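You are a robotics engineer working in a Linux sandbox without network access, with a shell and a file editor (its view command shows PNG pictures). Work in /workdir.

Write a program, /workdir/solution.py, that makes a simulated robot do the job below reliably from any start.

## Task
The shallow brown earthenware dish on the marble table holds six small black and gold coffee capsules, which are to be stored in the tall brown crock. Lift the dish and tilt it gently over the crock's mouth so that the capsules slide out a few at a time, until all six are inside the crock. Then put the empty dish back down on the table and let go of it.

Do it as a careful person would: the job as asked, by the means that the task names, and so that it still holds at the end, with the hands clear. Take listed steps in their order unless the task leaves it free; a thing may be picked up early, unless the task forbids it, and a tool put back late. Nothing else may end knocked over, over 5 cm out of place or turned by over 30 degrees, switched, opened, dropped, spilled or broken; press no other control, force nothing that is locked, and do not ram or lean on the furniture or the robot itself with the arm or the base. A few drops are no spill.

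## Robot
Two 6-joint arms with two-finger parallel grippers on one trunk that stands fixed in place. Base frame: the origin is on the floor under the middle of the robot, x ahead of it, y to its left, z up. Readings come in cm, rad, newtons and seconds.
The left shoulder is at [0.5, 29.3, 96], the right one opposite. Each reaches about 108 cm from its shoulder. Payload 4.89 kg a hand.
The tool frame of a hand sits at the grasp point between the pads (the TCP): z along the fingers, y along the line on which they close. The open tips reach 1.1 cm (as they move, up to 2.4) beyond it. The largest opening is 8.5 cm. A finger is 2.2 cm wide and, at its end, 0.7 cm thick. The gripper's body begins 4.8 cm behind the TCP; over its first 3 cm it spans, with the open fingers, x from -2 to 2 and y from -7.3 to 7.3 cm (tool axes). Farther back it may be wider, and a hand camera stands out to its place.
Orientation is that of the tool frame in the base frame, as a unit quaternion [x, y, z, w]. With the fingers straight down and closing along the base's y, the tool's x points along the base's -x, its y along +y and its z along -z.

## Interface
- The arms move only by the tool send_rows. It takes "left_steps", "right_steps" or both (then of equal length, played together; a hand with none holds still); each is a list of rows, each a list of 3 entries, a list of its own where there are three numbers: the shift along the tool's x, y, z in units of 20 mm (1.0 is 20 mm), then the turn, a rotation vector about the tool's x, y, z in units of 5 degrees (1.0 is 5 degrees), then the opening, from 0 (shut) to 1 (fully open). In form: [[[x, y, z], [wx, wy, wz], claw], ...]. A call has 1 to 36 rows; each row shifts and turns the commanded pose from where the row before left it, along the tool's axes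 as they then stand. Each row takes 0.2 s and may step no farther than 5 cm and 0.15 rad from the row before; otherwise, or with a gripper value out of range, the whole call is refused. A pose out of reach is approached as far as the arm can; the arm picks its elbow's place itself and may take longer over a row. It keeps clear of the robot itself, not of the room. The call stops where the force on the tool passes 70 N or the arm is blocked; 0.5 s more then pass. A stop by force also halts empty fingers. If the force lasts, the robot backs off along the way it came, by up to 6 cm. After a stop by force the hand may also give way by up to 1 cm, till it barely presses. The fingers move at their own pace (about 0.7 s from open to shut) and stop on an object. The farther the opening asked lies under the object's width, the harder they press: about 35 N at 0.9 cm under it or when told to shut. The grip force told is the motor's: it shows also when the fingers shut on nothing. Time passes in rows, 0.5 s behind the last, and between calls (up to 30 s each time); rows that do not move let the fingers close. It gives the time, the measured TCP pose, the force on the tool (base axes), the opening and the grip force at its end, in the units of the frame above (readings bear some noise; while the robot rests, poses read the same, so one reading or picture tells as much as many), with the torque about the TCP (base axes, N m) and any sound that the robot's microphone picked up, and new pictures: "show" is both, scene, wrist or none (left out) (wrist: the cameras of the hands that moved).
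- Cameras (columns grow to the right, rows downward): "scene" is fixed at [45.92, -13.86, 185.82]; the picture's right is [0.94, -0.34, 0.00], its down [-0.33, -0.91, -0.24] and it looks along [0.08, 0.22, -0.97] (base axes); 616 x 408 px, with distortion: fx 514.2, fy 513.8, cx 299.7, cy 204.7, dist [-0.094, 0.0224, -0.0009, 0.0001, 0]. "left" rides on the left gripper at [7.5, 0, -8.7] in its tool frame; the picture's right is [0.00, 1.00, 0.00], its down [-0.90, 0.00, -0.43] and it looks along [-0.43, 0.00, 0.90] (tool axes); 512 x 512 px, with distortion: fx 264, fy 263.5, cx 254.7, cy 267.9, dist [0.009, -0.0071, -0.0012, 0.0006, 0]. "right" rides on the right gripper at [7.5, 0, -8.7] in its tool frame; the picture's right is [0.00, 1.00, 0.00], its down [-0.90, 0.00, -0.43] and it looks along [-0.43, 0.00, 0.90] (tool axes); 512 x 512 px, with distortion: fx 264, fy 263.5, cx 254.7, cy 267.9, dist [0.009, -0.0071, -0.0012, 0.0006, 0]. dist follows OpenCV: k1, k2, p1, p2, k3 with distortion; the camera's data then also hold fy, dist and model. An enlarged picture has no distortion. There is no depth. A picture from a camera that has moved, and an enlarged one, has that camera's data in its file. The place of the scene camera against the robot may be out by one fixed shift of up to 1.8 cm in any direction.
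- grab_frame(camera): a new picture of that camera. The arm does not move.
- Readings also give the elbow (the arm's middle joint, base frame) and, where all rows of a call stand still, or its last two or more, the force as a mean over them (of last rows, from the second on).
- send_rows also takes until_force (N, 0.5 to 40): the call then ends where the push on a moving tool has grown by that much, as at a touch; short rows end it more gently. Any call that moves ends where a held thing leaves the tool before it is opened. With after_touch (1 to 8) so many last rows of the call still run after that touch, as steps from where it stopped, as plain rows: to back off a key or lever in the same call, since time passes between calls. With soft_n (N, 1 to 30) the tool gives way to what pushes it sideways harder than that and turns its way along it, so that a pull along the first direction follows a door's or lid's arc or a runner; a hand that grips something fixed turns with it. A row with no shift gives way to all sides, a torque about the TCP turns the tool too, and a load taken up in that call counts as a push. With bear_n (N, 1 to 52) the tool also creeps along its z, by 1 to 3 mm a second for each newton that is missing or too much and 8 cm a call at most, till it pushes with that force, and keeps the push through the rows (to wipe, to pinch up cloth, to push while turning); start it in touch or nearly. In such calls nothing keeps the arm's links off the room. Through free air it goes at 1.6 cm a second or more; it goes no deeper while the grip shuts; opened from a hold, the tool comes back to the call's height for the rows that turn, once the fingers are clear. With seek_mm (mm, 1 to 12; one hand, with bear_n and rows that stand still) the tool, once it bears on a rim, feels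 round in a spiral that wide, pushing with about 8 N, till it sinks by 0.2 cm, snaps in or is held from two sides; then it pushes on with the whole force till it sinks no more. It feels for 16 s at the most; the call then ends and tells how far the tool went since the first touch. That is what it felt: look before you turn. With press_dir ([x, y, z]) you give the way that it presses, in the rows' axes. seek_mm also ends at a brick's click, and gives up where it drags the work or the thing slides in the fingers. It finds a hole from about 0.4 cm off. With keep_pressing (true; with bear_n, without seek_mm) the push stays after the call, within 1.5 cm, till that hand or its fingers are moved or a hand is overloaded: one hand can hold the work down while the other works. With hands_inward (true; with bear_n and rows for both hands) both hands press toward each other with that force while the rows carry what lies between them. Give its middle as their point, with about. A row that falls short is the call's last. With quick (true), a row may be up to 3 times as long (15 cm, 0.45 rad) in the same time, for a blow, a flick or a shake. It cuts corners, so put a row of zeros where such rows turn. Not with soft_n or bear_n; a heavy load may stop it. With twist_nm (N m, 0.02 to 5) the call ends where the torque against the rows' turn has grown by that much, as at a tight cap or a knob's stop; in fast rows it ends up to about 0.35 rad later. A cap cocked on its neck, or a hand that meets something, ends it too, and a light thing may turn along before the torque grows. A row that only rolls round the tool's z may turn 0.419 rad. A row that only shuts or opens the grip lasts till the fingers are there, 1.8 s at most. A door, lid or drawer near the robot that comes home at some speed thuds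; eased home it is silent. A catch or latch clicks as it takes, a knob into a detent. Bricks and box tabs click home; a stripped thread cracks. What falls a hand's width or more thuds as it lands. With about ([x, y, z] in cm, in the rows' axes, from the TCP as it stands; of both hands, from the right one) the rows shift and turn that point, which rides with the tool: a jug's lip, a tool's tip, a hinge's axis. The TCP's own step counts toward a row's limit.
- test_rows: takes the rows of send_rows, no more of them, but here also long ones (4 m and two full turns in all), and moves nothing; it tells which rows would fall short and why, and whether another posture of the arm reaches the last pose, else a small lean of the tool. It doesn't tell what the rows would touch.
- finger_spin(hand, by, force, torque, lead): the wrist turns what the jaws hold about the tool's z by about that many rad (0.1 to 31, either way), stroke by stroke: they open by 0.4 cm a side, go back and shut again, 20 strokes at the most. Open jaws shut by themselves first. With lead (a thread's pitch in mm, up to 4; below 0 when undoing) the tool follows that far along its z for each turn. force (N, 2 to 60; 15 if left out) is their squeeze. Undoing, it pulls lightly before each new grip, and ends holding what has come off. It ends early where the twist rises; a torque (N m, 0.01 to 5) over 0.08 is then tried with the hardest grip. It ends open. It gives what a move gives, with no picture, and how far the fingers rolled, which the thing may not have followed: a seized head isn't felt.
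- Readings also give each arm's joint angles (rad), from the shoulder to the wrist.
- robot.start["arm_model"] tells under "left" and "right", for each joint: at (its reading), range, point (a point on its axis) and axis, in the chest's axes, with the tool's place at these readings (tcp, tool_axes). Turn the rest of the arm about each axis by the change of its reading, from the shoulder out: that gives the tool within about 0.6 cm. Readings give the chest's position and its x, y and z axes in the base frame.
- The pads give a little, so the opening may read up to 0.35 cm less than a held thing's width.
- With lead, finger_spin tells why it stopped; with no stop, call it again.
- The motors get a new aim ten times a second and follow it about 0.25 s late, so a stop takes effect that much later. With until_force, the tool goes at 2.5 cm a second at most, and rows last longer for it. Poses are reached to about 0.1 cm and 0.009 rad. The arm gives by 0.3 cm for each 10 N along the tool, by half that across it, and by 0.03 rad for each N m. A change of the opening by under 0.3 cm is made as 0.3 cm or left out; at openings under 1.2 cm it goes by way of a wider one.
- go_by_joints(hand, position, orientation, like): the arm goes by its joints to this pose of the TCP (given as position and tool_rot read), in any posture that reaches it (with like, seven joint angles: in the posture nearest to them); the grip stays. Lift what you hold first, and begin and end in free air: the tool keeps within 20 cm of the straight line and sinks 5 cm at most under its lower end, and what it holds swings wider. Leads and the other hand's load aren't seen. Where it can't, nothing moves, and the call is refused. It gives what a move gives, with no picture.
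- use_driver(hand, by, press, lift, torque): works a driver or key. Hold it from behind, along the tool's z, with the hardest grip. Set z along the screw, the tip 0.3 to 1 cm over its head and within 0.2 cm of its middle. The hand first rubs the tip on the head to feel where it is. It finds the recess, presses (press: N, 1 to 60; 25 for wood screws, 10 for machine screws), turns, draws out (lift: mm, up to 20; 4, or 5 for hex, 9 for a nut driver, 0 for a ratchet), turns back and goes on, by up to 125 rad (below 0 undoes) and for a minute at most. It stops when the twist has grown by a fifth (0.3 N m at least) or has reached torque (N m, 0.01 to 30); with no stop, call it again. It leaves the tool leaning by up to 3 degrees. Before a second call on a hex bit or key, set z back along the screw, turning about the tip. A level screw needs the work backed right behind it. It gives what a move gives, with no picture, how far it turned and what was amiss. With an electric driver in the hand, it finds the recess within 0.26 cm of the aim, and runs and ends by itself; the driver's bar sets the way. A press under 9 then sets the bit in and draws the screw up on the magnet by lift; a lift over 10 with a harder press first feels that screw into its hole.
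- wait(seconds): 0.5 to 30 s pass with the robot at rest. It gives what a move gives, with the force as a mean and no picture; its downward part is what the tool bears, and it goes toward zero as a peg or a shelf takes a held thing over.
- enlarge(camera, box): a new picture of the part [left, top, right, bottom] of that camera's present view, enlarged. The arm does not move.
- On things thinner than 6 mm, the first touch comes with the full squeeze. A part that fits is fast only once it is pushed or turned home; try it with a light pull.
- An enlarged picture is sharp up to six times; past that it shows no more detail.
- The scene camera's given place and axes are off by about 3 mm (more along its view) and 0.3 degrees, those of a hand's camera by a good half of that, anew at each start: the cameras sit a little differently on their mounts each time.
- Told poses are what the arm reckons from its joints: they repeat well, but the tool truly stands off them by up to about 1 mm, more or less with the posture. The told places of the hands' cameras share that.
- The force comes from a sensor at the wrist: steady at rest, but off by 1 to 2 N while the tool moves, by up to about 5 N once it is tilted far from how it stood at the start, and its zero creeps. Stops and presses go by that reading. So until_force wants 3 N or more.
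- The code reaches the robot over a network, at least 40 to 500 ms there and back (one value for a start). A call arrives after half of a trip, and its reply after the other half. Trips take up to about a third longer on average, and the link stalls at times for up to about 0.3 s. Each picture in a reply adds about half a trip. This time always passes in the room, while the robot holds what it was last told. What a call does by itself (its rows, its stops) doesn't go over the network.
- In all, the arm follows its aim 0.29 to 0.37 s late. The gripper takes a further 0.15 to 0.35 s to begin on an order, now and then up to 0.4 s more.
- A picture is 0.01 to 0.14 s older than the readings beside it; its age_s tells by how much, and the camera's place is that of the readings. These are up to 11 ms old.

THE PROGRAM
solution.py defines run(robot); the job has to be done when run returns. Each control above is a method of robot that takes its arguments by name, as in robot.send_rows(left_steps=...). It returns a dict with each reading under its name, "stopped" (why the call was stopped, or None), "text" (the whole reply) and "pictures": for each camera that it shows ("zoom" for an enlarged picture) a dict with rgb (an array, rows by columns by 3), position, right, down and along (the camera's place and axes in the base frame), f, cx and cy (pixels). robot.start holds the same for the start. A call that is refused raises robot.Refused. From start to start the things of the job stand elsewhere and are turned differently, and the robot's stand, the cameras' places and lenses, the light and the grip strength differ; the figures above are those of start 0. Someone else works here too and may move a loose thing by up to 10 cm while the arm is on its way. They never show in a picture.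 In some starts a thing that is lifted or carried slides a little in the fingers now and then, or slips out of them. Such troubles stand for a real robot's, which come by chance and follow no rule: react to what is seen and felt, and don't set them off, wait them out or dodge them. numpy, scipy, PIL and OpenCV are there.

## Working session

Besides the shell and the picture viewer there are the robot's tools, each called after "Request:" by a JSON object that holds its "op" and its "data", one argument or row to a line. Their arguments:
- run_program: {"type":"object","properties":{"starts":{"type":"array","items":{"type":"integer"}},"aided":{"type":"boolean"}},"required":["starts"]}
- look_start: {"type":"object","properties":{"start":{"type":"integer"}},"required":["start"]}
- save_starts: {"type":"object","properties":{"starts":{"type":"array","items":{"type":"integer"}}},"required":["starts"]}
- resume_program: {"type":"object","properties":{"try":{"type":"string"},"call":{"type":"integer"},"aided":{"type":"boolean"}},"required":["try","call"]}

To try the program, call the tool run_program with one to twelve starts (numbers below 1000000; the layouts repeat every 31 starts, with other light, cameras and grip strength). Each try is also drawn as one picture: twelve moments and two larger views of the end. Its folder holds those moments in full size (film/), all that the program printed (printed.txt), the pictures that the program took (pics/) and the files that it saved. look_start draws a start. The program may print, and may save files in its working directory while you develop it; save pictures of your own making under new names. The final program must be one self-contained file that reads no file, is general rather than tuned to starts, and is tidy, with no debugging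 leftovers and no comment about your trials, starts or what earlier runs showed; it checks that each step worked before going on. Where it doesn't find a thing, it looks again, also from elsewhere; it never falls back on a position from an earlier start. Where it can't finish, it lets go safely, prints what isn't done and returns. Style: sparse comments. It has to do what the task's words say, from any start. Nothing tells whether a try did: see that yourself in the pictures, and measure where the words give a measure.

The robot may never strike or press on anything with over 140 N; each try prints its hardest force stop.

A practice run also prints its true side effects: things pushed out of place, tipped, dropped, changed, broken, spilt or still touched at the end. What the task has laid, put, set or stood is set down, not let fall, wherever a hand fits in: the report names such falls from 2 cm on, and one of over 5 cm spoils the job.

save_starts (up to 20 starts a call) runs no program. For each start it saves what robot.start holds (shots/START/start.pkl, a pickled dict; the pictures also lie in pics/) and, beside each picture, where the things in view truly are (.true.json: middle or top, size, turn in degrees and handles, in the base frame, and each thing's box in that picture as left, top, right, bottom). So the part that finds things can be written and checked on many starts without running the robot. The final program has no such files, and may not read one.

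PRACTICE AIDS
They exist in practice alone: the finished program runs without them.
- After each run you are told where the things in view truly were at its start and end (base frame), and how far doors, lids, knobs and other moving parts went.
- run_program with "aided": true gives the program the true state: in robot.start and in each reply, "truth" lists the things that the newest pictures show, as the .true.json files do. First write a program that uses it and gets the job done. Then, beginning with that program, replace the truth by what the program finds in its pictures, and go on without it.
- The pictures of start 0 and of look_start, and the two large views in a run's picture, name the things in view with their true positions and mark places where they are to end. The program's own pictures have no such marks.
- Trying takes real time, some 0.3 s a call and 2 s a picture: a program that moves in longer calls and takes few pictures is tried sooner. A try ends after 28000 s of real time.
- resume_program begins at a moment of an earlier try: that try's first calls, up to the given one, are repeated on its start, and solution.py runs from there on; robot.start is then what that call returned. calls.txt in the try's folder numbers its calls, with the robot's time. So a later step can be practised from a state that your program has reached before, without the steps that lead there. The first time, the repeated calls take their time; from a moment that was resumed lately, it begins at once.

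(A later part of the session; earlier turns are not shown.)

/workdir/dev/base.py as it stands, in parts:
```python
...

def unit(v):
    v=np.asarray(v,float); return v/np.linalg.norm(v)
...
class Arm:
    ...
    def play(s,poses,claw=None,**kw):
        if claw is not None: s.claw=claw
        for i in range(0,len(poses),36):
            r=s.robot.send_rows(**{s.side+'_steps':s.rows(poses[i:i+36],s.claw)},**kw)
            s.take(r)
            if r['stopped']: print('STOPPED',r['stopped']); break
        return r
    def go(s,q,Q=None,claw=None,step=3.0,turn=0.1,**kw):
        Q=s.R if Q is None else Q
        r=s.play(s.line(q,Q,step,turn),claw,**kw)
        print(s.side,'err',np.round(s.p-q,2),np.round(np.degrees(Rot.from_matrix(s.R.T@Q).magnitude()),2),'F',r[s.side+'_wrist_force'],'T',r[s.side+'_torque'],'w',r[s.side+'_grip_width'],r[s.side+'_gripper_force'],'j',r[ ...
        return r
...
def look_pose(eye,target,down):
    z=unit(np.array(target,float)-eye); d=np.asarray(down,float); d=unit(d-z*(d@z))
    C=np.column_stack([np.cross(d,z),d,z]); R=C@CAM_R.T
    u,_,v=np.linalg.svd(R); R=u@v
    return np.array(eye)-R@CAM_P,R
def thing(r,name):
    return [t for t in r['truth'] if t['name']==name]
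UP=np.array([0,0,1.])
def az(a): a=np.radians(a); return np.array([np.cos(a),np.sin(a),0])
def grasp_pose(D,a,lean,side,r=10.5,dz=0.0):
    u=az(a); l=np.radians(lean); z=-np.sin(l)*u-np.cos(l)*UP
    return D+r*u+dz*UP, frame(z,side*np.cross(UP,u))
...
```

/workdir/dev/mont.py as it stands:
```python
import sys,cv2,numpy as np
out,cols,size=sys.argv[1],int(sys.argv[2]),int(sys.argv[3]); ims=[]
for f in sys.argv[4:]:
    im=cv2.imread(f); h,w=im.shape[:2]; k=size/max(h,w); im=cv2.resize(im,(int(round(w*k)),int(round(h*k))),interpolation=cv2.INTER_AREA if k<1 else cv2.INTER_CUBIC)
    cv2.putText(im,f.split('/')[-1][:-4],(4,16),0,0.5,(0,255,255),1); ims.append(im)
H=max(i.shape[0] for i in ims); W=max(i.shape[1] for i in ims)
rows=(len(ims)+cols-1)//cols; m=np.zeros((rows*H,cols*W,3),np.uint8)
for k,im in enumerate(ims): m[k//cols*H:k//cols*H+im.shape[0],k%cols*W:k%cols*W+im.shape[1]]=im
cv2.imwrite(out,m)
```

```bash
cd /workdir; cat > dev/pourgeo.py <<'E'
def rotv(w): return Rot.from_rotvec(w).as_matrix()
PROFILE=np.array([(0,-4.4),(7.5,-4.4),(10.0,-2.5),(10.75,-0.2),(10.6,0.0),(0,0)])
def dish_gap(P):
    q=np.stack([np.hypot(P[...,0],P[...,1]),P[...,2]],-1)[...,None,:]
    a,b=PROFILE[:-1],PROFILE[1:]; e=b-a
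    t=np.clip(((q-a)*e).sum(-1)/(e*e).sum(-1),0,1)
    d=np.linalg.norm(q-a-t[...,None]*e,axis=-1).min(-1)
    inside=((e[:,0]*(q-a)[...,1]-e[:,1]*(q-a)[...,0])>0).all(-1)
    return np.where(inside,-d,d)
def lip_height(alpha,s,gap):
    t=np.linspace(0,np.pi,40); ring=np.vstack([np.stack([r*np.cos(t),r*np.sin(t),0*t],1) for r in(6.85,7.4)])
    R=rotv([0,np.radians(alpha),0]); h=np.arange(9,-3,-0.05)
    centre=np.stack([s+0*h,0*h,h],1)-R[:,0]*10.7
    ok=dish_gap((ring[None]-centre[:,None])@R).min(1)>=gap
    return h[np.argmin(ok)-1] if not ok.all() else h[-1]
E
cat dev/base.py dev/pourgeo.py > dev/t2.py; cat >> dev/t2.py <<'E'
for s in(-3,-2,-1,0,1): print(s,[round(float(lip_height(a,s,1.0)),1) for a in range(0,121,10)])
E
python3 dev/t2.py
cat dev/base.py dev/pourgeo.py > solution.py; cat >> solution.py <<'E'
def caps(r,C,u):
    v=np.cross(UP,u); out=[]
    for t in thing(r,'coffee capsule'):
        d=np.array(t['centre'])-C; out.append('(%.1f %.1f %.1f t%d)'%(d@u,d@v,d[2],t['tilt']))
    print('      ',' '.join(out))
def run(robot):
    T=robot.start
    D=np.array(thing(T,'earthenware dish')[0]['centre'])+[0,0,2.2]; C=np.array(thing(T,'salting crock')[0]['centre'])+[0,0,10.1]
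    hand,side,g,beta,yaw,s='left',-1,-150,180,30,-1.5
    a=Arm(robot,hand); b=Arm(robot,'right')
    gp,gR=grasp_pose(np.zeros(3),0,20,side,10.5,0.4)
    def tool(Dp,DR): return Dp+DR@gp,DR@gR
    DR=rotv(UP*np.radians(g)); p,R=tool(D,DR)
    b.go(b.p+[-5,-25,0])
    a.go(p+[0,0,25],R,claw=0.4); a.go(p-R[:,2]*6,R)
    a.go(p,R,step=0.5,until_force=6)
    r=a.play([(a.p,a.R)]*8,claw=0.0)
    a.go(p+[0,0,3],R,step=0.4); a.go(p+[0,0,22],R,step=1.5)
    u=az(g+yaw+beta); v=np.cross(UP,u); D0=rotv(UP*np.radians(g+yaw))
    def pour(al):
        Q=rotv(v*np.radians(al)); return tool(C+s*u+UP*lip_height(al,s,1.2)-Q@u*10.7,Q@D0)
    a.go(*pour(0),step=1.5,turn=0.05)
    b.go(*look_pose(C+u*14-v*24+UP*16,C+UP*3,-v+u*0.5))
    al=0
    for nxt in(20,30,40,50,60,70,75,80,85,90,95,100,105,110):
        r=a.play([pour(x) for x in np.arange(al+1,nxt+.1,1)]); al=nxt
        r=robot.grab_frame(camera='right'); 
        print(al,a.r[hand+'_wrist_force'],a.r[hand+'_torque'],a.r[hand+'_grip_width'],[(t['centre'],t['tilt']) for t in thing(r,'earthenware dish')],[l for l in a.r['text'].split('\n') if 'sound' in l or 'hear' in l]); caps(r,C,u)
        if al in(50,80,95): robot.grab_frame(camera='left')
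    a.play([pour(x) for x in np.arange(al-3,-.1,-3)]+[pour(0)])
    a.go(p+[0,0,22],R,step=2); a.go(p+[0,0,2],R,step=2,show='both')
    r=a.go(p+[0,0,-1],R,step=0.3,until_force=5)
    r=a.play([(a.p,a.R)]*8,claw=0.4); a.go(p-R[:,2]*10,R); a.go(a.p+[0,0,20],show='both')
E
```

```text
-3 [5.4, 4.8, 4.0, 3.1, 2.4, 1.8, 1.2, 0.7, 0.2, -0.4, -0.7, -0.7, -0.7]
-2 [5.4, 4.7, 4.0, 3.2, 2.3, 1.5, 0.8, 0.2, -0.3, -0.9, -1.0, -1.0, -0.9]
-1 [5.4, 4.6, 3.8, 3.0, 2.2, 1.3, 0.4, -0.1, -0.8, -1.1, -1.1, -1.1, -1.0]
0 [5.4, 4.5, 3.6, 2.8, 1.8, 0.9, 0.1, -0.5, -1.1, -1.2, -1.2, -1.1, -1.0]
1 [5.4, 4.5, 3.5, 2.5, 1.5, 0.5, -0.2, -0.8, -1.1, -1.1, -1.1, -1.0, -0.8]
```

Request:
{"op": "run_program", "data": {
  "starts": [0],
  "aided": true
}}

```text
start 0: the program crashed; ended at 89 s after 46 calls; force stops 1, the hardest at 70 N; side effects: mat was pushed out of place; picture: runs/005_start0/film.png
truly, at the start (base frame, cm): earthenware dish middle [78.1, -6.8, 76.9], turned 180.0 degrees; salting crock middle [57.0, 7.9, 84.3], turned 180.0 degrees; coffee capsule middle [83.1, -9.3, 76.5], turned 101.0 degrees; coffee capsule middle [79.7, -11.8, 76.5], turned 129.0 degrees; coffee capsule middle [83.7, -5.2, 76.5], turned 177.0 degrees; coffee capsule middle [74.1, -6.8, 76.5], turned 180.0 degrees; coffee capsule middle [78.1, -2.8, 76.5], turned 180.0 degrees; coffee capsule middle [78.1, -6.8, 76.5], turned 180.0 degrees
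truly, at the end (base frame, cm): earthenware dish middle [61.1, -7.2, 76.4], turned 166.0 degrees; salting crock middle [55.9, 11.5, 84.3], turned 172.0 degrees; coffee capsule middle [58.9, 14.4, 76.3], turned 138.0 degrees; red trivet middle [78.7, -6.8, 74.4], turned -179.0 degrees; ribbed glass middle [75.2, 11.0, 80.0], turned 179.0 degrees; woven place mat middle [52.4, 10.8, 74.2], turned -151.0 degrees; coffee bowl middle [82.6, -31.5, 78.3], turned 180.0 degrees; water carafe middle [95.3, -13.5, 87.6], turned 180.0 degrees; marble table middle [83.3, -5.0, 37.0], turned 126.0 degrees; woven place mat middle [83.9, -34.0, 74.1], turned 172.0 degrees; china hen egg cup middle [92.4, 6.0, 78.4], turned -165.0 degrees; breakfast cup middle [82.1, 23.5, 78.0], turned 19.0 degrees; ribbed glass middle [102.6, -20.0, 81.7], turned 180.0 degrees; teaspoon middle [82.8, 23.3, 79.7], turned -172.0 degrees
8 -18.1 t108) (6.2 5.2 -18.0 t0) (5.6 2.2 -18.1 t109) (-0.5 5.3 -18.2 t109) (1.9 2.6 -18.1 t108) (0.8 9.1 -18.1 t109)
STOPPED stopped in row 3 (left hand): the force on the tool passed its limit at 70 N (the readings are from after the stop); the commanded pose is now the measured one
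90 [-1.5, 0.0, 5.0] [0.14, -0.29, 0.21] 0.8 [([55.9, 2.9, 104.8], 87)] []
       (4.3 7.8 -18.1 t108) (6.2 5.2 -18.0 t0) (5.6 2.2 -18.1 t109) (-0.5 5.3 -18.2 t109) (1.9 2.6 -18.1 t108) (0.8 9.1 -18.1 t109)
95 [0.7, 1.1, 16.8] [-0.2, -0.15, 0.31] 0.83 [([56.8, 3.6, 104.7], 100)] []
       (4.3 7.8 -18.1 t108) (6.2 5.2 -18.0 t0) (5.6 2.2 -18.1 t109) (-0.5 5.3 -18.2 t109) (1.9 2.6 -18.1 t108) (0.8 9.1 -18.1 t109)
100 [-1.3, -1.4, -1.0] [0.18, -0.13, 0.25] 0.83 [([57.0, 4.0, 104.3], 106)] []
       (4.3 7.8 -18.1 t108) (6.2 5.2 -18.0 t0) (5.6 2.2 -18.1 t109) (-0.5 5.3 -18.2 t109) (1.9 2.6 -18.1 t108) (0.8 9.1 -18.1 t109)
105 [-1.2, -0.4, 0.5] [0.21, -0.17, 0.3] 0.8 [([57.8, 5.4, 104.7], 109)] []
       (4.3 7.8 -18.1 t108) (6.2 5.2 -18.0 t0) (5.6 2.2 -18.1 t109) (-0.5 5.3 -18.2 t109) (1.9 2.6 -18.1 t108) (0.8 9.1 -18.1 t109)
110 [-1.3, 0.2, 0.2] [0.35, -0.13, 0.25] 0.8 [([58.2, 6.3, 104.6], 113)] []
       (4.3 7.8 -18.1 t108) (6.2 5.2 -18.0 t0) (5.6 2.2 -18.1 t109) (-0.5 5.3 -18.2 t109) (1.9 2.6 -18.1 t108) (0.8 9.1 -18.1 t109)
STOPPED stopped in row 9 (left hand): the held thing left the tool; the commanded pose is now the measured one
left err [-9.74 -0.29 -0.  ] 13.7 F [-0.4, -0.9, -0.7] T [0.09, -0.06, 0.0] w 0.0 28.0 j [0.763, 0.623, 0.0, 1.183, 1.958, 2.04, -0.129]
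left err [-7.4  -0.2  14.56] 9.03 F [0.1, -0.6, 0.1] T [0.06, -0.02, 0.01] w 0.0 27.9 j [0.721, 0.7, 0.0, 1.169, 1.995, 1.97, -0.208]
Traceback (most recent call last):
  File "solution.py", line 96, in run
    r=a.go(p+[0,0,-1],R,step=0.3,until_force=5)
  File "solution.py", line 31, in go
    r=s.play(s.line(q,Q,step,turn),claw,**kw)
  File "solution.py", line 25, in play
    r=s.robot.send_rows(**{s.side+'_steps':s.rows(poses[i:i+36],s.claw)},**kw)
Refused: row 1 steps farther than a row can; nothing moved
```

```bash
cd /workdir; head -42 runs/005_start0/printed.txt | cut -c1-230
```

```text
right err [-0.01  0.    0.05] 0.23 F [-0.1, 0.3, 0.0] T [-0.04, 0.01, 0.0] w 8.51 0.1 j [-0.539, -0.407, 0.0, 1.562, 1.152, 1.567, -0.539]
left err [0.04 0.1  0.06] 0.35 F [-0.1, -0.1, 0.3] T [-0.01, -0.03, -0.05] w 3.36 0.0 j [0.637, 0.798, 0.0, 0.766, 1.707, 1.887, -0.428]
left err [ 0.05 -0.   -0.1 ] 0.42 F [0.6, -0.6, 0.0] T [0.05, 0.04, 0.01] w 3.36 0.1 j [0.663, 0.904, 0.0, 1.084, 2.121, 1.897, -0.408]
left err [ 0.04 -0.03  0.03] 0.22 F [0.0, -0.4, 0.2] T [0.02, -0.01, -0.01] w 3.36 0.0 j [0.639, 0.977, 0.0, 1.098, 2.224, 1.888, -0.433]
left err [ 0.   -0.09  0.01] 0.31 F [0.0, -0.1, -4.8] T [-0.27, 0.42, -0.05] w 0.8 34.2 j [0.639, 0.942, 0.0, 1.082, 2.169, 1.887, -0.431]
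left err [-0.03 -0.05 -0.04] 0.09 F [0.2, -0.1, -4.6] T [-0.23, 0.37, -0.03] w 1.12 34.8 j [0.641, 0.801, 0.0, 0.84, 1.785, 1.894, -0.429]
left err [ 0.05 -0.07  0.1 ] 0.86 F [0.9, -1.1, -2.6] T [-0.03, 0.16, -0.08] w 0.8 34.7 j [0.857, 0.524, 0.0, 1.262, 1.662, 1.913, 0.351]
right err [-18.4  -25.55  11.24] 43.76 F [0.2, 0.0, -0.2] T [-0.04, 0.1, -0.07] w 8.51 0.1 j [0.15, 0.691, 0.0, 0.639, 0.52, 1.464, 0.188]
20 [0.0, 0.3, -3.5] [-0.25, 0.21, -0.04] 0.8 [([52.1, -3.7, 99.0], 26)] []
       (-8.9 -5.0 3.4 t26) (-12.2 -4.4 4.7 t26) (-7.1 -2.1 2.0 t26) (-10.9 3.7 2.4 t26) (-8.3 1.3 1.7 t26) (-10.4 -1.2 3.2 t26)
30 [-0.5, 0.1, -3.6] [-0.22, 0.18, 0.0] 0.8 [([52.2, -3.4, 100.2], 35)] []
       (-8.1 -5.5 3.6 t35) (-11.3 -4.4 5.5 t35) (-7.4 -2.2 2.3 t35) (-11.0 3.7 3.4 t35) (-8.5 1.3 2.2 t35) (-10.3 -1.2 4.0 t35)
40 [-0.3, 0.8, -4.1] [-0.24, 0.16, 0.03] 0.8 [([52.4, -2.9, 101.2], 45)] []
       (-8.1 -5.4 3.9 t45) (-10.7 -4.3 6.2 t45) (-7.5 -2.0 2.5 t45) (-11.0 3.8 4.2 t45) (-8.7 1.4 2.7 t45) (-10.1 -1.1 4.7 t45)
50 [-1.0, 0.1, -1.9] [-0.11, 0.06, 0.05] 0.8 [([53.0, -2.2, 102.0], 54)] []
       (-7.7 -5.5 4.2 t55) (-9.9 -4.4 6.9 t54) (-7.4 -2.2 2.7 t54) (-10.4 3.7 4.9 t54) (-8.5 1.3 3.0 t54) (-9.5 -1.2 5.3 t54)
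60 [-1.4, -0.5, -0.5] [0.01, 0.06, 0.09] 0.8 [([53.6, -1.0, 102.9], 63)] []
       (-6.9 -5.4 4.6 t63) (-8.4 -4.3 7.4 t74) (-6.9 -2.1 3.0 t63) (-9.5 3.7 5.8 t63) (-7.9 1.5 3.6 t64) (-8.4 -1.0 5.9 t69)
70 [-2.0, -1.6, 3.1] [-0.05, -0.16, 0.05] 0.8 [([54.3, 0.5, 103.6], 71)] ['heard: thud, thud']
       (-3.4 -1.1 1.7 t109) (6.0 3.1 -18.0 t0) (-5.9 -1.9 3.5 t71) (-6.9 1.6 4.2 t71) (-5.0 1.3 2.2 t136) (0.8 9.0 -18.1 t110)
75 [-3.3, -2.4, 11.2] [-0.09, -0.12, 0.08] 0.8 [([54.8, 1.2, 104.1], 76)] []
       (-3.2 -1.0 1.8 t104) (6.0 3.1 -18.0 t0) (-5.6 -1.9 3.8 t76) (-6.5 1.5 4.6 t76) (-4.7 1.2 2.4 t141) (0.8 9.0 -18.1 t110)
80 [-5.3, -3.8, 25.6] [-0.33, -0.11, 0.09] 0.8 [([55.2, 2.0, 104.4], 81)] ['heard: thud, thud']
       (4.6 7.2 -18.1 t109) (6.3 4.8 -18.0 t1) (5.5 2.1 -17.8 t103) (3.2 4.6 -15.9 t38) (2.6 0.5 -18.1 t109) (0.8 9.1 -18.1 t110)
85 [-8.2, -2.7, 49.2] [-0.59, 0.26, 0.08] 0.8 [([55.7, 2.8, 104.7], 86)] []
       (4.3 7.8 -18.1 t108) (6.2 5.2 -18.0 t0) (5.6 2.2 -18.1 t109) (-0.5 5.3 -18.2 t109) (1.9 2.6 -18.1 t108) (0.8 9.1 -18.1 t109)
STOPPED stopped in row 3 (left hand): the force on the tool passed its limit at 70 N (the readings are from after the stop); the commanded pose is now the measured one
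90 [-1.5, 0.0, 5.0] [0.14, -0.29, 0.21] 0.8 [([55.9, 2.9, 104.8], 87)] []
       (4.3 7.8 -18.1 t108) (6.2 5.2 -18.0 t0) (5.6 2.2 -18.1 t109) (-0.5 5.3 -18.2 t109) (1.9 2.6 -18.1 t108) (0.8 9.1 -18.1 t109)
95 [0.7, 1.1, 16.8] [-0.2, -0.15, 0.31] 0.83 [([56.8, 3.6, 104.7], 100)] []
       (4.3 7.8 -18.1 t108) (6.2 5.2 -18.0 t0) (5.6 2.2 -18.1 t109) (-0.5 5.3 -18.2 t109) (1.9 2.6 -18.1 t108) (0.8 9.1 -18.1 t109)
100 [-1.3, -1.4, -1.0] [0.18, -0.13, 0.25] 0.83 [([57.0, 4.0, 104.3], 106)] []
       (4.3 7.8 -18.1 t108) (6.2 5.2 -18.0 t0) (5.6 2.2 -18.1 t109) (-0.5 5.3 -18.2 t109) (1.9 2.6 -18.1 t108) (0.8 9.1 -18.1 t109)
105 [-1.2, -0.4, 0.5] [0.21, -0.17, 0.3] 0.8 [([57.8, 5.4, 104.7], 109)] []
       (4.3 7.8 -18.1 t108) (6.2 5.2 -18.0 t0) (5.6 2.2 -18.1 t109) (-0.5 5.3 -18.2 t109) (1.9 2.6 -18.1 t108) (0.8 9.1 -18.1 t109)
110 [-1.3, 0.2, 0.2] [0.35, -0.13, 0.25] 0.8 [([58.2, 6.3, 104.6], 113)] []
       (4.3 7.8 -18.1 t108) (6.2 5.2 -18.0 t0) (5.6 2.2 -18.1 t109) (-0.5 5.3 -18.2 t109) (1.9 2.6 -18.1 t108) (0.8 9.1 -18.1 t109)
STOPPED stopped in row 9 (left hand): the held thing left the tool; the commanded pose is now the measured one
left err [-9.74 -0.29 -0.  ] 13.7 F [-0.4, -0.9, -0.7] T [0.09, -0.06, 0.0] w 0.0 28.0 j [0.763, 0.623, 0.0, 1.183, 1.958, 2.04, -0.129]
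left err [-7.4  -0.2  14.56] 9.03 F [0.1, -0.6, 0.1] T [0.06, -0.02, 0.01] w 0.0 27.9 j [0.721, 0.7, 0.0, 1.169, 1.995, 1.97, -0.208]
Traceback (most recent call last):
```

View /workdir/runs/005_start0/film.png

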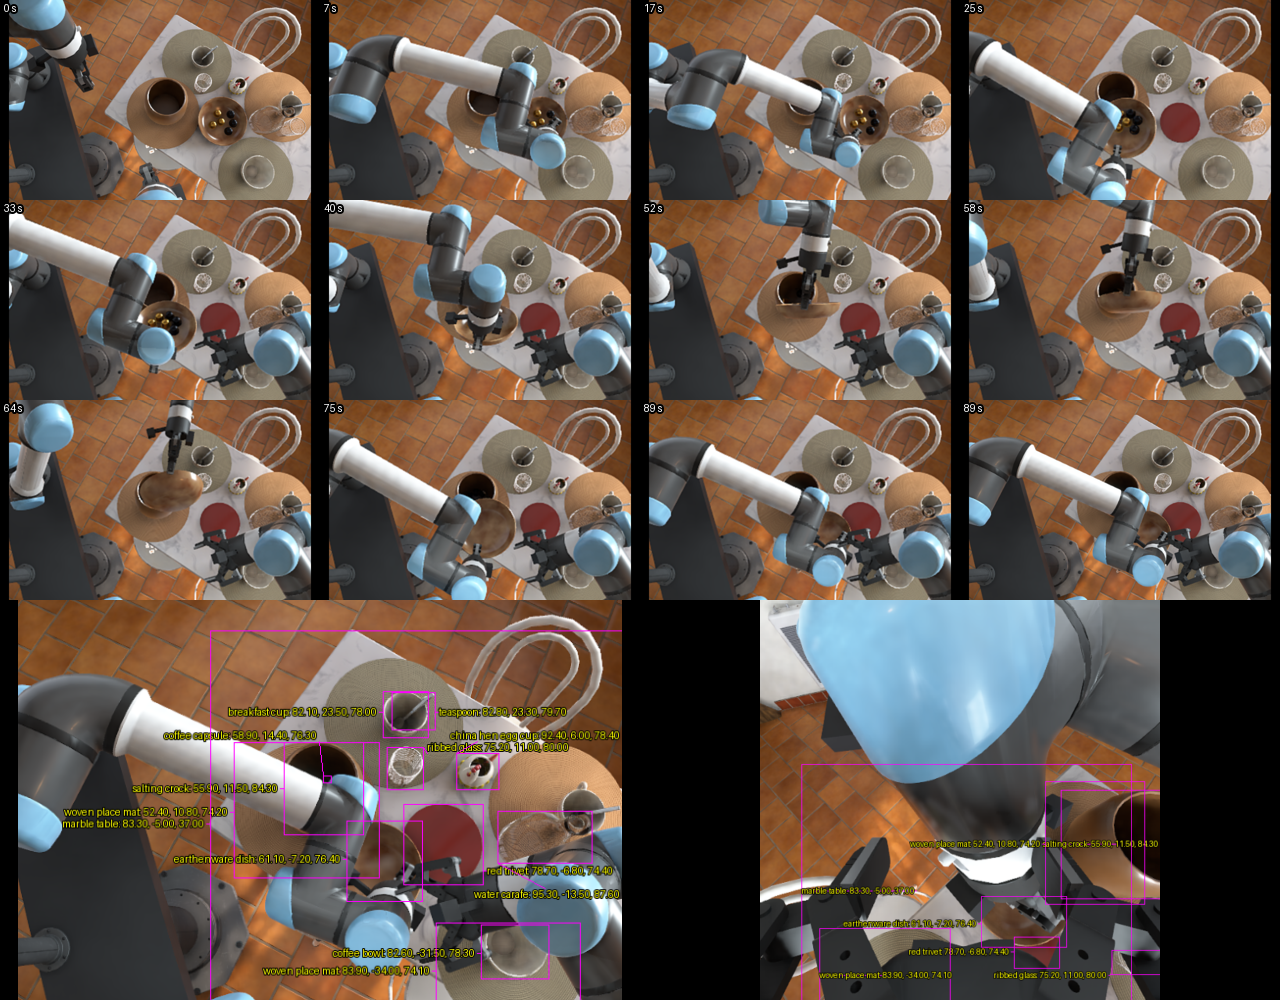

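```bash
cd /workdir; sed -i 's/        print(s.side,.err./        if VERB: print(s.side,"err"/' dev/base.py; sed -i 's/^def unit/VERB=False\ndef unit/' dev/base.py; cat dev/base.py dev/pourgeo.py > solution.py; cat >> solution.py <<'E'
def run(robot):
    a=Arm(robot,'right'); hand='right'
    tests=[(g,20,0.4,0) for g in(-160,-150,-142,-135,-127,-120,-110,-100,-90)]+[(g,20,dz,0) for g in(-150,-135) for dz in(0.0,-0.4)]+[(g,l,0.2,0) for g in(-150,-135) for l in(12,28,36)]+[(-135,20,0.4,25),(-135,20,0.4,-25)]
    first=True
    for g,lean,dz,gam in tests:
        t=thing(a.r,'earthenware dish')[0]; D=np.array(t['centre'])+[0,0,2.2]
        p,R=grasp_pose(D,g,lean,-1,10.5+(dz-0.4)*np.tan(np.radians(lean)),dz); R=R@rotv([0,np.radians(gam),0])
        if first: a.go(p+[0,0,25],R,claw=0.3); first=False
        a.go(p-R[:,2]*4,R,claw=0.3)
        r=a.go(p,R,step=0.5,until_force=6); st=r['stopped']; f0=np.array(r['right_wrist_force'])
        r=a.play([(a.p,a.R)]*8,claw=0.0); w0=r['right_grip_width']; f1=np.round(r['right_wrist_force']-f0,1); t0=thing(r,'earthenware dish')[0]
        r=a.go(p+[0,0,4],R,step=0.5); w1=r['right_grip_width']; t1=thing(r,'earthenware dish')[0]
        r=a.go(p+[0,0,12],R,step=1.5); w2=r['right_grip_width']; t2=thing(r,'earthenware dish')[0]
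        r=robot.wait(seconds=3); w3=r['right_grip_width']; t3=thing(r,'earthenware dish')[0]
        print(g,lean,dz,gam,'st',st,'F',f1,'T',r['right_torque'],'w',w0,w1,w2,w3,'tilt',t0['tilt'],t1['tilt'],t2['tilt'],t3['tilt'],'d',np.round(np.array(t3['centre'])-t['centre']-[0,0,12],1),t3['foot_top_z'],t['centre'])
        a.go(p+[0,0,4],R,step=1.0)
        r=a.go(p,R,step=0.4)
        r=a.play([(a.p,a.R)]*6,claw=0.3); a.go(p-R[:,2]*4,R,step=1,show='scene')
E
```

```text
(no output)
```

Request:
{"op": "run_program", "data": {
  "starts": [0],
  "aided": true
}}

```text
start 0: the program ran to its end; ended at 532 s after 211 calls; force stops 0; side effects: glass a was pushed out of place; picture: runs/006_start0/film.png
truly, at the start (base frame, cm): earthenware dish middle [78.1, -6.8, 76.9], turned 180.0 degrees; salting crock middle [57.0, 7.9, 84.3], turned 180.0 degrees; coffee capsule middle [83.1, -9.3, 76.5], turned 101.0 degrees; coffee capsule middle [79.7, -11.8, 76.5], turned 129.0 degrees; coffee capsule middle [83.7, -5.2, 76.5], turned 177.0 degrees; coffee capsule middle [74.1, -6.8, 76.5], turned 180.0 degrees; coffee capsule middle [78.1, -2.8, 76.5], turned 180.0 degrees; coffee capsule middle [78.1, -6.8, 76.5], turned 180.0 degrees
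truly, at the end (base frame, cm): earthenware dish middle [79.8, -1.4, 76.9], turned -151.0 degrees; salting crock middle [56.9, 8.4, 84.3], turned -180.0 degrees; coffee capsule middle [80.8, 2.3, 76.5], turned 176.0 degrees; coffee capsule middle [77.6, -5.1, 76.5], turned 179.0 degrees; coffee capsule middle [77.6, 4.1, 76.5], turned -156.0 degrees; coffee capsule middle [75.1, -2.3, 76.5], turned -145.0 degrees; coffee capsule middle [74.8, 1.6, 76.5], turned -177.0 degrees; coffee capsule middle [78.2, -0.3, 76.5], turned -135.0 degrees; red trivet middle [80.4, -5.7, 74.3], turned 177.0 degrees; marble table middle [83.3, -5.0, 37.0], turned 126.0 degrees; woven place mat middle [55.4, 6.9, 74.2], turned -131.0 degrees; water carafe middle [95.3, -13.5, 87.6], turned 180.0 degrees; ribbed glass middle [74.6, 16.6, 80.0], turned 148.0 degrees; coffee bowl middle [82.6, -31.5, 78.3], turned 180.0 degrees; china hen egg cup middle [94.4, 6.9, 78.4], turned -167.0 degrees; woven place mat middle [83.9, -34.0, 74.1], turned 172.0 degrees
t None F [ 0.8 -0.2  0.5] T [-0.43, 0.2, 0.03] w 0.48 0.51 0.51 0.51 tilt 0 1 1 1 d [ 1.3 -0.3 -0.1] [86.3, 91.2] [71.2, -5.5, 76.9]
STOPPED stopped in row 8 (right hand): the held thing left the tool; the commanded pose is now the measured one
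-90 20 0.4 0 st None F [-0.2  0.3 -0.4] T [0.01, 0.09, 0.04] w 0.67 0.0 0.0 0.0 tilt 0 0 0 0 d [ -1.    0.7 -12. ] [74.7, 79.1] [72.6, -5.7, 76.9]
-150 20 0.0 0 st None F [-0.2  0.3 -0.1] T [-0.31, 0.44, -0.41] w 0.48 0.51 0.51 0.51 tilt 0 2 1 1 d [-0.1 -0.2 -0.1] [86.4, 91.2] [71.3, -4.4, 76.9]
STOPPED stopped in row 8 (right hand): the held thing left the tool; the commanded pose is now the measured one
-150 20 -0.4 0 st None F [-0.2  0.9  0.2] T [-0.06, 0.01, 0.01] w 0.64 0.0 0.0 0.0 tilt 0 0 0 0 d [  1.    0.2 -12. ] [74.7, 79.1] [71.1, -4.0, 76.9]
-135 20 0.0 0 st None F [0.  0.6 0.1] T [-0.41, 0.29, 0.02] w 0.48 0.51 0.51 0.51 tilt 0 1 1 1 d [-0.9  0.9 -0.1] [86.4, 91.2] [74.4, -7.2, 76.9]
STOPPED stopped in row 9 (right hand): the held thing left the tool; the commanded pose is now the measured one
-135 20 -0.4 0 st None F [ 0.8 -0.3  0.4] T [-0.08, 0.02, 0.0] w 0.64 0.0 0.0 0.0 tilt 0 0 0 0 d [  1.   1. -12.] [74.7, 79.1] [73.6, -6.3, 76.9]
-150 12 0.2 0 st None F [1.1 1.  1.8] T [-0.31, 0.4, -0.01] w 0.91 0.72 0.77 0.77 tilt 0 10 9 9 d [-0.5  0.2 -1.5] [83.5, 91.2] [75.4, -3.3, 76.9]
STOPPED stopped in row 9 (right hand): the held thing left the tool; the commanded pose is now the measured one
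-150 28 0.2 0 st None F [-0.1 -0.1  0.1] T [-0.02, 0.0, 0.03] w 0.56 0.0 0.0 0.0 tilt 6 0 0 0 d [  0.3   1.3 -12. ] [74.7, 79.1] [75.3, -2.8, 76.9]
-150 36 0.2 0 st None F [-0.6 -1.2 -0.7] T [-0.23, 0.45, 0.06] w 0.8 0.77 0.77 0.77 tilt 4 6 6 6 d [ 0.7 -0.1  1. ] [86.3, 93.5] [76.4, -0.4, 76.9]
-135 12 0.2 0 st None F [0.  0.  1.9] T [-0.35, 0.32, 0.01] w 0.96 0.8 0.8 0.8 tilt 0 10 9 9 d [-0.2 -0.4 -1.6] [83.1, 91.5] [77.2, -0.4, 76.9]
-135 28 0.2 0 st None F [-0.1  0.4 -0.4] T [-0.37, 0.39, 0.04] w 0.8 0.8 0.8 0.8 tilt 5 7 7 7 d [0.6 0.  1.2] [86.6, 93.7] [77.4, -0.7, 76.9]
-135 36 0.2 0 st None F [ 0.1  0.4 -0.5] T [-0.28, 0.47, 0.07] w 0.8 0.8 0.77 0.77 tilt 7 10 10 10 d [ 1.4 -0.7  1.8] [86.6, 94.9] [78.1, -0.7, 76.9]
-135 20 0.4 25 st None F [-0.1  0.7  0.5] T [-0.29, 0.46, 0.05] w 0.48 0.51 0.51 0.51 tilt 0 1 1 1 d [ 0.1 -0.3  0. ] [86.6, 91.3] [79.5, -1.2, 76.9]
-135 20 0.4 -25 st None F [-0.2  0.8  0.3] T [-0.35, 0.28, 0.01] w 0.48 0.51 0.51 0.51 tilt 0 1 1 1 d [-0.1  0.   0. ] [86.6, 91.2] [79.8, -1.3, 76.9]
```

```bash
cd /workdir; head -16 runs/006_start0/printed.txt | cut -c1-200; python3 dev/mont.py dev/a.png 3 616 $(ls runs/006_start0/pics/*scene.png | sed -n '2p;5p;8p;10p;13p;15p')
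```

```text
STOPPED stopped in row 9 (right hand): the held thing left the tool; the commanded pose is now the measured one
STOPPED stopped in row 1 (right hand): the held thing left the tool; the commanded pose is now the measured one
-160 20 0.4 0 st None F [0.4 0.1 0.5] T [0.0, -0.02, 0.01] w 0.48 0.0 0.0 0.0 tilt 0 0 0 0 d [ -0.2   0.8 -12. ] [74.7, 79.1] [78.1, -6.8, 76.9]
-150 20 0.4 0 st None F [-0.6  0.5  0. ] T [-0.3, 0.42, 0.03] w 0.64 0.51 0.51 0.51 tilt 0 3 3 3 d [-0.6  1.1 -0.7] [85.2, 91.3] [75.9, -6.7, 76.9]
-142 20 0.4 0 st None F [-0.9  0.1 -0.3] T [-0.35, 0.36, 0.02] w 0.56 0.56 0.56 0.56 tilt 0 3 3 3 d [-1.   1.1 -0.4] [85.6, 91.4] [75.6, -5.6, 76.9]
STOPPED stopped in row 6 (right hand): the held thing left the tool; the commanded pose is now the measured one
-135 20 0.4 0 st None F [0.7 0.3 0.2] T [0.04, 0.02, 0.04] w 0.48 0.51 0.0 0.0 tilt 0 1 0 0 d [ -1.9  -1.2 -12. ] [74.7, 79.1] [74.7, -4.5, 76.9]
-127 20 0.4 0 st None F [ 0.4  0.3 -0.4] T [-0.42, 0.33, 0.04] w 0.48 0.51 0.51 0.51 tilt 1 2 1 2 d [-0.7  0.5 -0.1] [86.3, 91.3] [72.2, -6.5, 76.9]
-120 20 0.4 0 st None F [0.2 0.5 0.2] T [-0.45, 0.23, 0.02] w 0.48 0.64 0.8 0.8 tilt 2 7 14 14 d [-0.8 -0.1 -2.4] [80.8, 92.3] [71.5, -6.0, 76.9]
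-110 20 0.4 0 st None F [ 0.4 -0.1 -0.1] T [-0.5, 0.27, 0.06] w 0.77 0.8 0.8 0.8 tilt 0 1 2 2 d [-0.2  0.2 -0.3] [85.9, 91.2] [71.4, -5.7, 76.9]
-100 20 0.4 0 st None F [ 0.8 -0.2  0.5] T [-0.43, 0.2, 0.03] w 0.48 0.51 0.51 0.51 tilt 0 1 1 1 d [ 1.3 -0.3 -0.1] [86.3, 91.2] [71.2, -5.5, 76.9]
STOPPED stopped in row 8 (right hand): the held thing left the tool; the commanded pose is now the measured one
-90 20 0.4 0 st None F [-0.2  0.3 -0.4] T [0.01, 0.09, 0.04] w 0.67 0.0 0.0 0.0 tilt 0 0 0 0 d [ -1.    0.7 -12. ] [74.7, 79.1] [72.6, -5.7, 76.9]
-150 20 0.0 0 st None F [-0.2  0.3 -0.1] T [-0.31, 0.44, -0.41] w 0.48 0.51 0.51 0.51 tilt 0 2 1 1 d [-0.1 -0.2 -0.1] [86.4, 91.2] [71.3, -4.4, 76.9]
STOPPED stopped in row 8 (right hand): the held thing left the tool; the commanded pose is now the measured one
-150 20 -0.4 0 st None F [-0.2  0.9  0.2] T [-0.06, 0.01, 0.01] w 0.64 0.0 0.0 0.0 tilt 0 0 0 0 d [  1.    0.2 -12. ] [74.7, 79.1] [71.1, -4.0, 76.9]
```

View /workdir/dev/a.png

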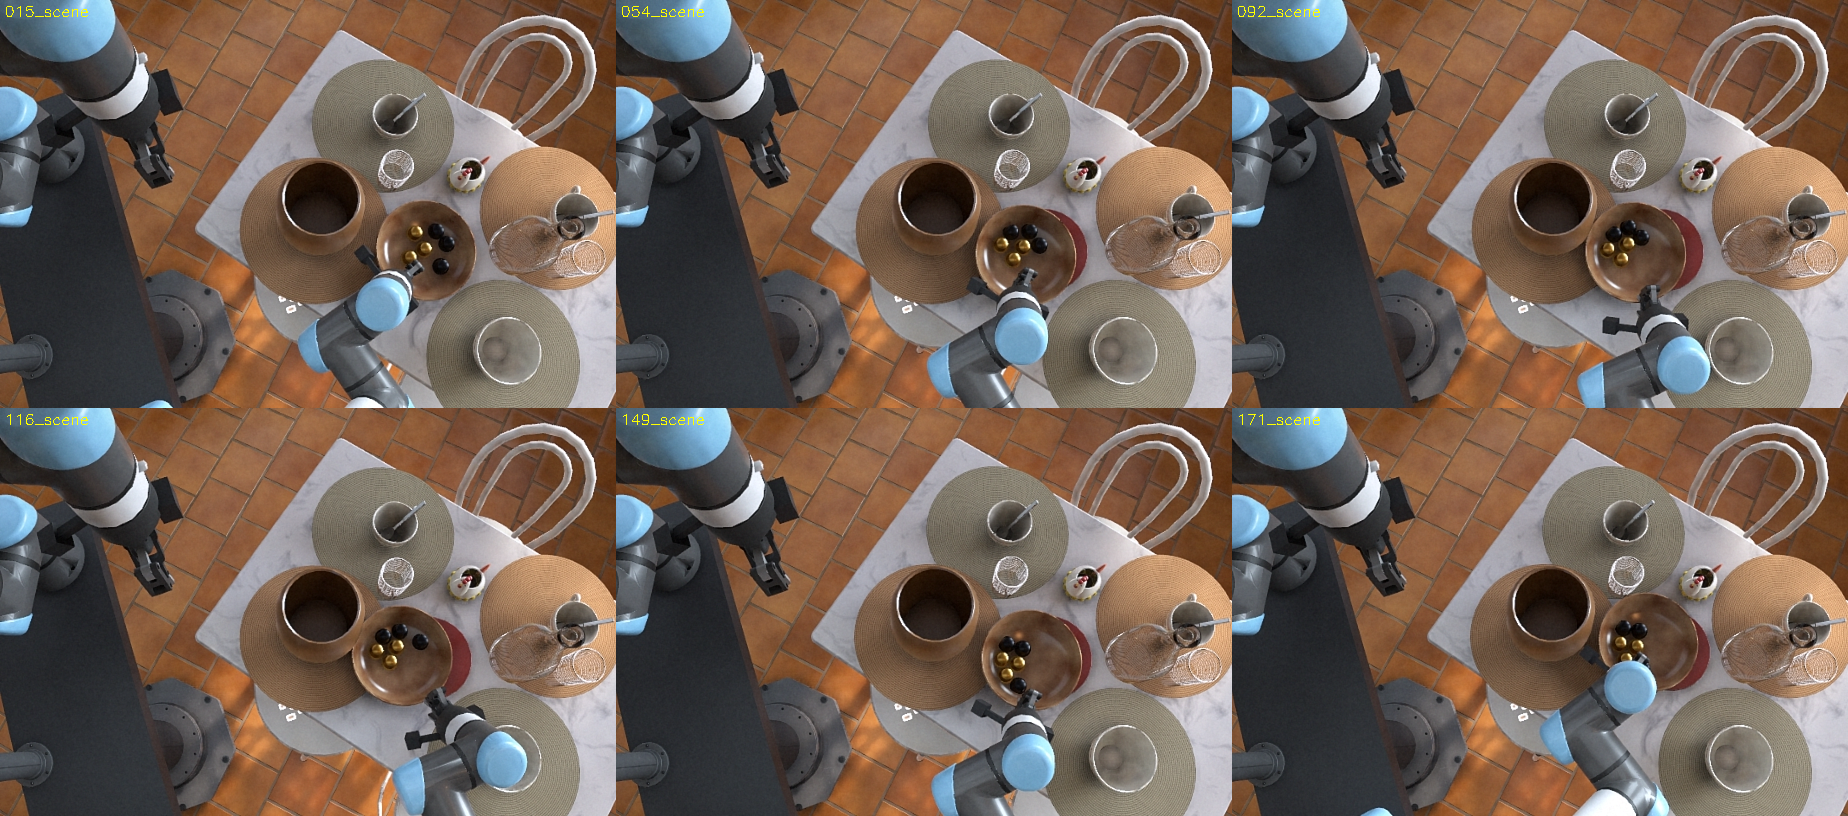

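```bash
cd /workdir; cat dev/base.py dev/pourgeo.py > solution.py; cat >> solution.py <<'E'
def run(robot):
    a=Arm(robot,'right'); hand='right'
    H=np.array([78.1,-6.8,79.1])+az(-135)*0.5
    tests=[(g,31,10.2,-1.1,0) for g in(-135,-160,-150,-142,-127,-120,-110)]+[(g,l,r,dz,0) for l,r,dz in((28,10.3,-0.7),(34,10.0,-1.4),(38,9.8,-1.7)) for g in(-150,-135,-120)]
    first=True
    for g,lean,rr,dz,gam in tests:
        t=thing(a.r,'earthenware dish')[0]; D=np.array(t['centre'])+[0,0,2.2]
        p,R=grasp_pose(D,g,lean,-1,rr,dz); R=R@rotv([0,np.radians(gam),0])
        off=R[:,1]*np.sign(R[2,1])*0.4
        if first: a.go(p+[0,0,25],R,claw=0.3); first=False
        a.go(p-R[:,2]*5,R,claw=0.26)
        r=a.go(p,R,step=0.5,until_force=5); st=r['stopped']; f0=np.array(r['right_wrist_force']); e=np.round(a.p-p,1)
        r=a.play([(a.p,a.R)]*8,claw=0.0); w0=r['right_grip_width']; f1=np.round(r['right_wrist_force']-f0,1); t0=thing(r,'earthenware dish')[0]
        r=a.go(p+[0,0,2.5],R,step=0.5); w1=r['right_grip_width']; t1=thing(r,'earthenware dish')[0]
        for k in range(3):
            a.go(p+[0,0,6],R,step=4); r=a.go(p+[0,0,2.5],R,step=4)
        w2=r['right_grip_width']; t2=thing(r,'earthenware dish')[0]
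        r=robot.wait(seconds=5); w3=r['right_grip_width']; t3=thing(r,'earthenware dish')[0]
        print(g,lean,rr,dz,gam,'st',st and e,'F',f1,'T',r['right_torque'],'w',w0,w1,w2,w3,'tilt',t0['tilt'],t1['tilt'],t2['tilt'],t3['tilt'],'d',np.round(np.array(t3['centre'])-t['centre']-[0,0,2.5],1),t['centre'][:2])
        if w3>0.2:
            sh=(H-t3['centre'])*[1,1,0]; p=p+sh; a.go(p+[0,0,2.5],R,step=1,show='wrist')
        r=a.go(p,R,step=0.4)
        r=a.play([(a.p,a.R)]*6,claw=0.26); a.go(p-R[:,2]*5,R,step=1)
E
```

```text
(no output)
```

Request:
{"op": "run_program", "data": {
  "starts": [0],
  "aided": true
}}

```text
start 0: the program ran to its end; ended at 468 s after 241 calls; force stops 0; side effects: none; picture: runs/007_start0/film.png
truly, at the start (base frame, cm): earthenware dish middle [78.1, -6.8, 76.9], turned 180.0 degrees; salting crock middle [57.0, 7.9, 84.3], turned 180.0 degrees; coffee capsule middle [83.1, -9.3, 76.5], turned 101.0 degrees; coffee capsule middle [79.7, -11.8, 76.5], turned 129.0 degrees; coffee capsule middle [83.7, -5.2, 76.5], turned 177.0 degrees; coffee capsule middle [74.1, -6.8, 76.5], turned 180.0 degrees; coffee capsule middle [78.1, -2.8, 76.5], turned 180.0 degrees; coffee capsule middle [78.1, -6.8, 76.5], turned 180.0 degrees
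truly, at the end (base frame, cm): earthenware dish middle [77.8, -7.0, 76.9], turned -165.0 degrees; salting crock middle [57.0, 7.9, 84.3], turned 180.0 degrees; coffee capsule middle [83.7, -6.7, 76.5], turned 126.0 degrees; coffee capsule middle [82.8, -10.1, 76.5], turned 162.0 degrees; coffee capsule middle [82.5, -3.3, 76.5], turned -168.0 degrees; coffee capsule middle [76.5, -6.6, 76.5], turned -167.0 degrees; coffee capsule middle [79.5, -1.3, 76.5], turned -175.0 degrees; coffee capsule middle [80.1, -6.1, 76.5], turned -154.0 degrees; red trivet middle [78.1, -6.8, 74.3], turned 180.0 degrees; coffee bowl middle [82.6, -31.5, 78.3], turned 180.0 degrees; woven place mat middle [83.9, -34.0, 74.1], turned 172.0 degrees; marble table middle [83.3, -5.0, 37.0], turned 126.0 degrees; water carafe middle [95.3, -13.5, 87.6], turned 180.0 degrees; ribbed glass middle [75.3, 11.0, 80.0], turned 180.0 degrees; woven place mat middle [55.6, 6.5, 74.2], turned -131.0 degrees; ribbed glass middle [102.6, -20.0, 81.7], turned 180.0 degrees
-135 31 10.2 -1.1 0 st None F [ 0.3 -1.1  0.3] T [-0.26, 0.38, 0.12] w 0.83 0.83 0.83 0.83 tilt 1 2 2 2 d [-0.2 -0.1  0.2] [78.1, -6.8]
-160 31 10.2 -1.1 0 st None F [ 0.  -0.4  1.4] T [-0.11, 0.44, 0.08] w 0.83 0.83 0.83 0.83 tilt 2 3 2 2 d [-0.3  0.6  0.2] [77.8, -7.1]
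-150 31 10.2 -1.1 0 st None F [0.4 0.  0.1] T [-0.28, 0.46, 0.07] w 1.04 1.04 1.04 1.04 tilt 0 1 1 1 d [-0.5  0.7  0. ] [77.7, -7.1]
-142 31 10.2 -1.1 0 st None F [1.1 0.2 0.3] T [-0.31, 0.42, 0.1] w 1.04 1.04 0.83 0.83 tilt 0 2 5 5 d [-0.5  0.9  0. ] [77.8, -6.9]
-127 31 10.2 -1.1 0 st None F [-0.2  0.3 -0.1] T [-0.36, 0.4, 0.08] w 1.04 1.36 0.99 0.99 tilt 0 8 2 2 d [ 0.8 -0.6  0.1] [77.7, -7.4]
-120 31 10.2 -1.1 0 st None F [ 0.1 -0.5  1.5] T [-0.38, 0.36, 0.11] w 0.83 0.83 0.77 0.77 tilt 1 3 4 5 d [-0.2  0.2  0.4] [77.8, -7.2]
-110 31 10.2 -1.1 0 st None F [ 0.6 -0.5 -0.4] T [-0.44, 0.19, 0.09] w 1.04 1.04 1.04 1.04 tilt 0 1 1 1 d [-1.   0.3  0. ] [77.8, -7.1]
-150 28 10.3 -0.7 0 st None F [0.4 0.2 0.8] T [-0.24, 0.5, 0.06] w 0.67 0.61 0.64 0.64 tilt 2 6 3 3 d [ 0.9 -0.4 -0.7] [77.9, -7.3]
-135 28 10.3 -0.7 0 st None F [-0.2  0.2 -0.2] T [-0.38, 0.37, 0.05] w 0.99 0.99 0.88 0.88 tilt 0 1 4 4 d [0.2 0.2 0.5] [77.7, -7.1]
-120 28 10.3 -0.7 0 st None F [-0.2 -0.4  0.1] T [-0.45, 0.34, 0.08] w 0.72 0.72 0.72 0.72 tilt 2 2 2 2 d [0.  0.  0.4] [77.8, -7.1]
-150 34 10.0 -1.4 0 st None F [-0.2 -0.1  0.3] T [-0.31, 0.48, 0.04] w 0.99 0.99 0.88 0.88 tilt 1 2 3 3 d [-0.1  0.   0.4] [77.8, -7.2]
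-135 34 10.0 -1.4 0 st None F [-0.5  0.6 -0.1] T [-0.32, 0.39, 0.11] w 1.25 1.25 1.25 1.25 tilt 0 1 1 1 d [0.1 0.  0.1] [77.8, -7.0]
-120 34 10.0 -1.4 0 st None F [ 0.2 -0.5  1.5] T [-0.35, 0.27, 0.09] w 0.96 0.96 0.96 0.96 tilt 1 2 2 2 d [-0.2  0.   0.2] [77.7, -7.2]
-150 38 9.8 -1.7 0 st None F [-0.2  0.  -0.4] T [-0.28, 0.5, 0.08] w 1.09 1.09 1.36 1.36 tilt 1 2 3 3 d [-0.1  0.  -0.6] [77.8, -7.1]
-135 38 9.8 -1.7 0 st None F [-0.5 -0.1  0. ] T [-0.33, 0.4, 0.1] w 1.31 1.31 1.25 1.25 tilt 0 2 0 0 d [-0.1 -0.1  0.3] [77.8, -7.1]
-120 38 9.8 -1.7 0 st None F [-0.7 -0.9 -0.3] T [-0.33, 0.31, 0.13] w 1.09 1.09 0.96 0.96 tilt 0 2 2 2 d [-0.2 -0.2  0.6] [77.8, -7.2]
```

```bash
cd /workdir; python3 dev/mont.py dev/a.png 4 400 $(ls runs/007_start0/pics/*right.png | sed -n '2p;4p;5p;7p;12p;13p;15p;16p')
```

```text
(no output)
```

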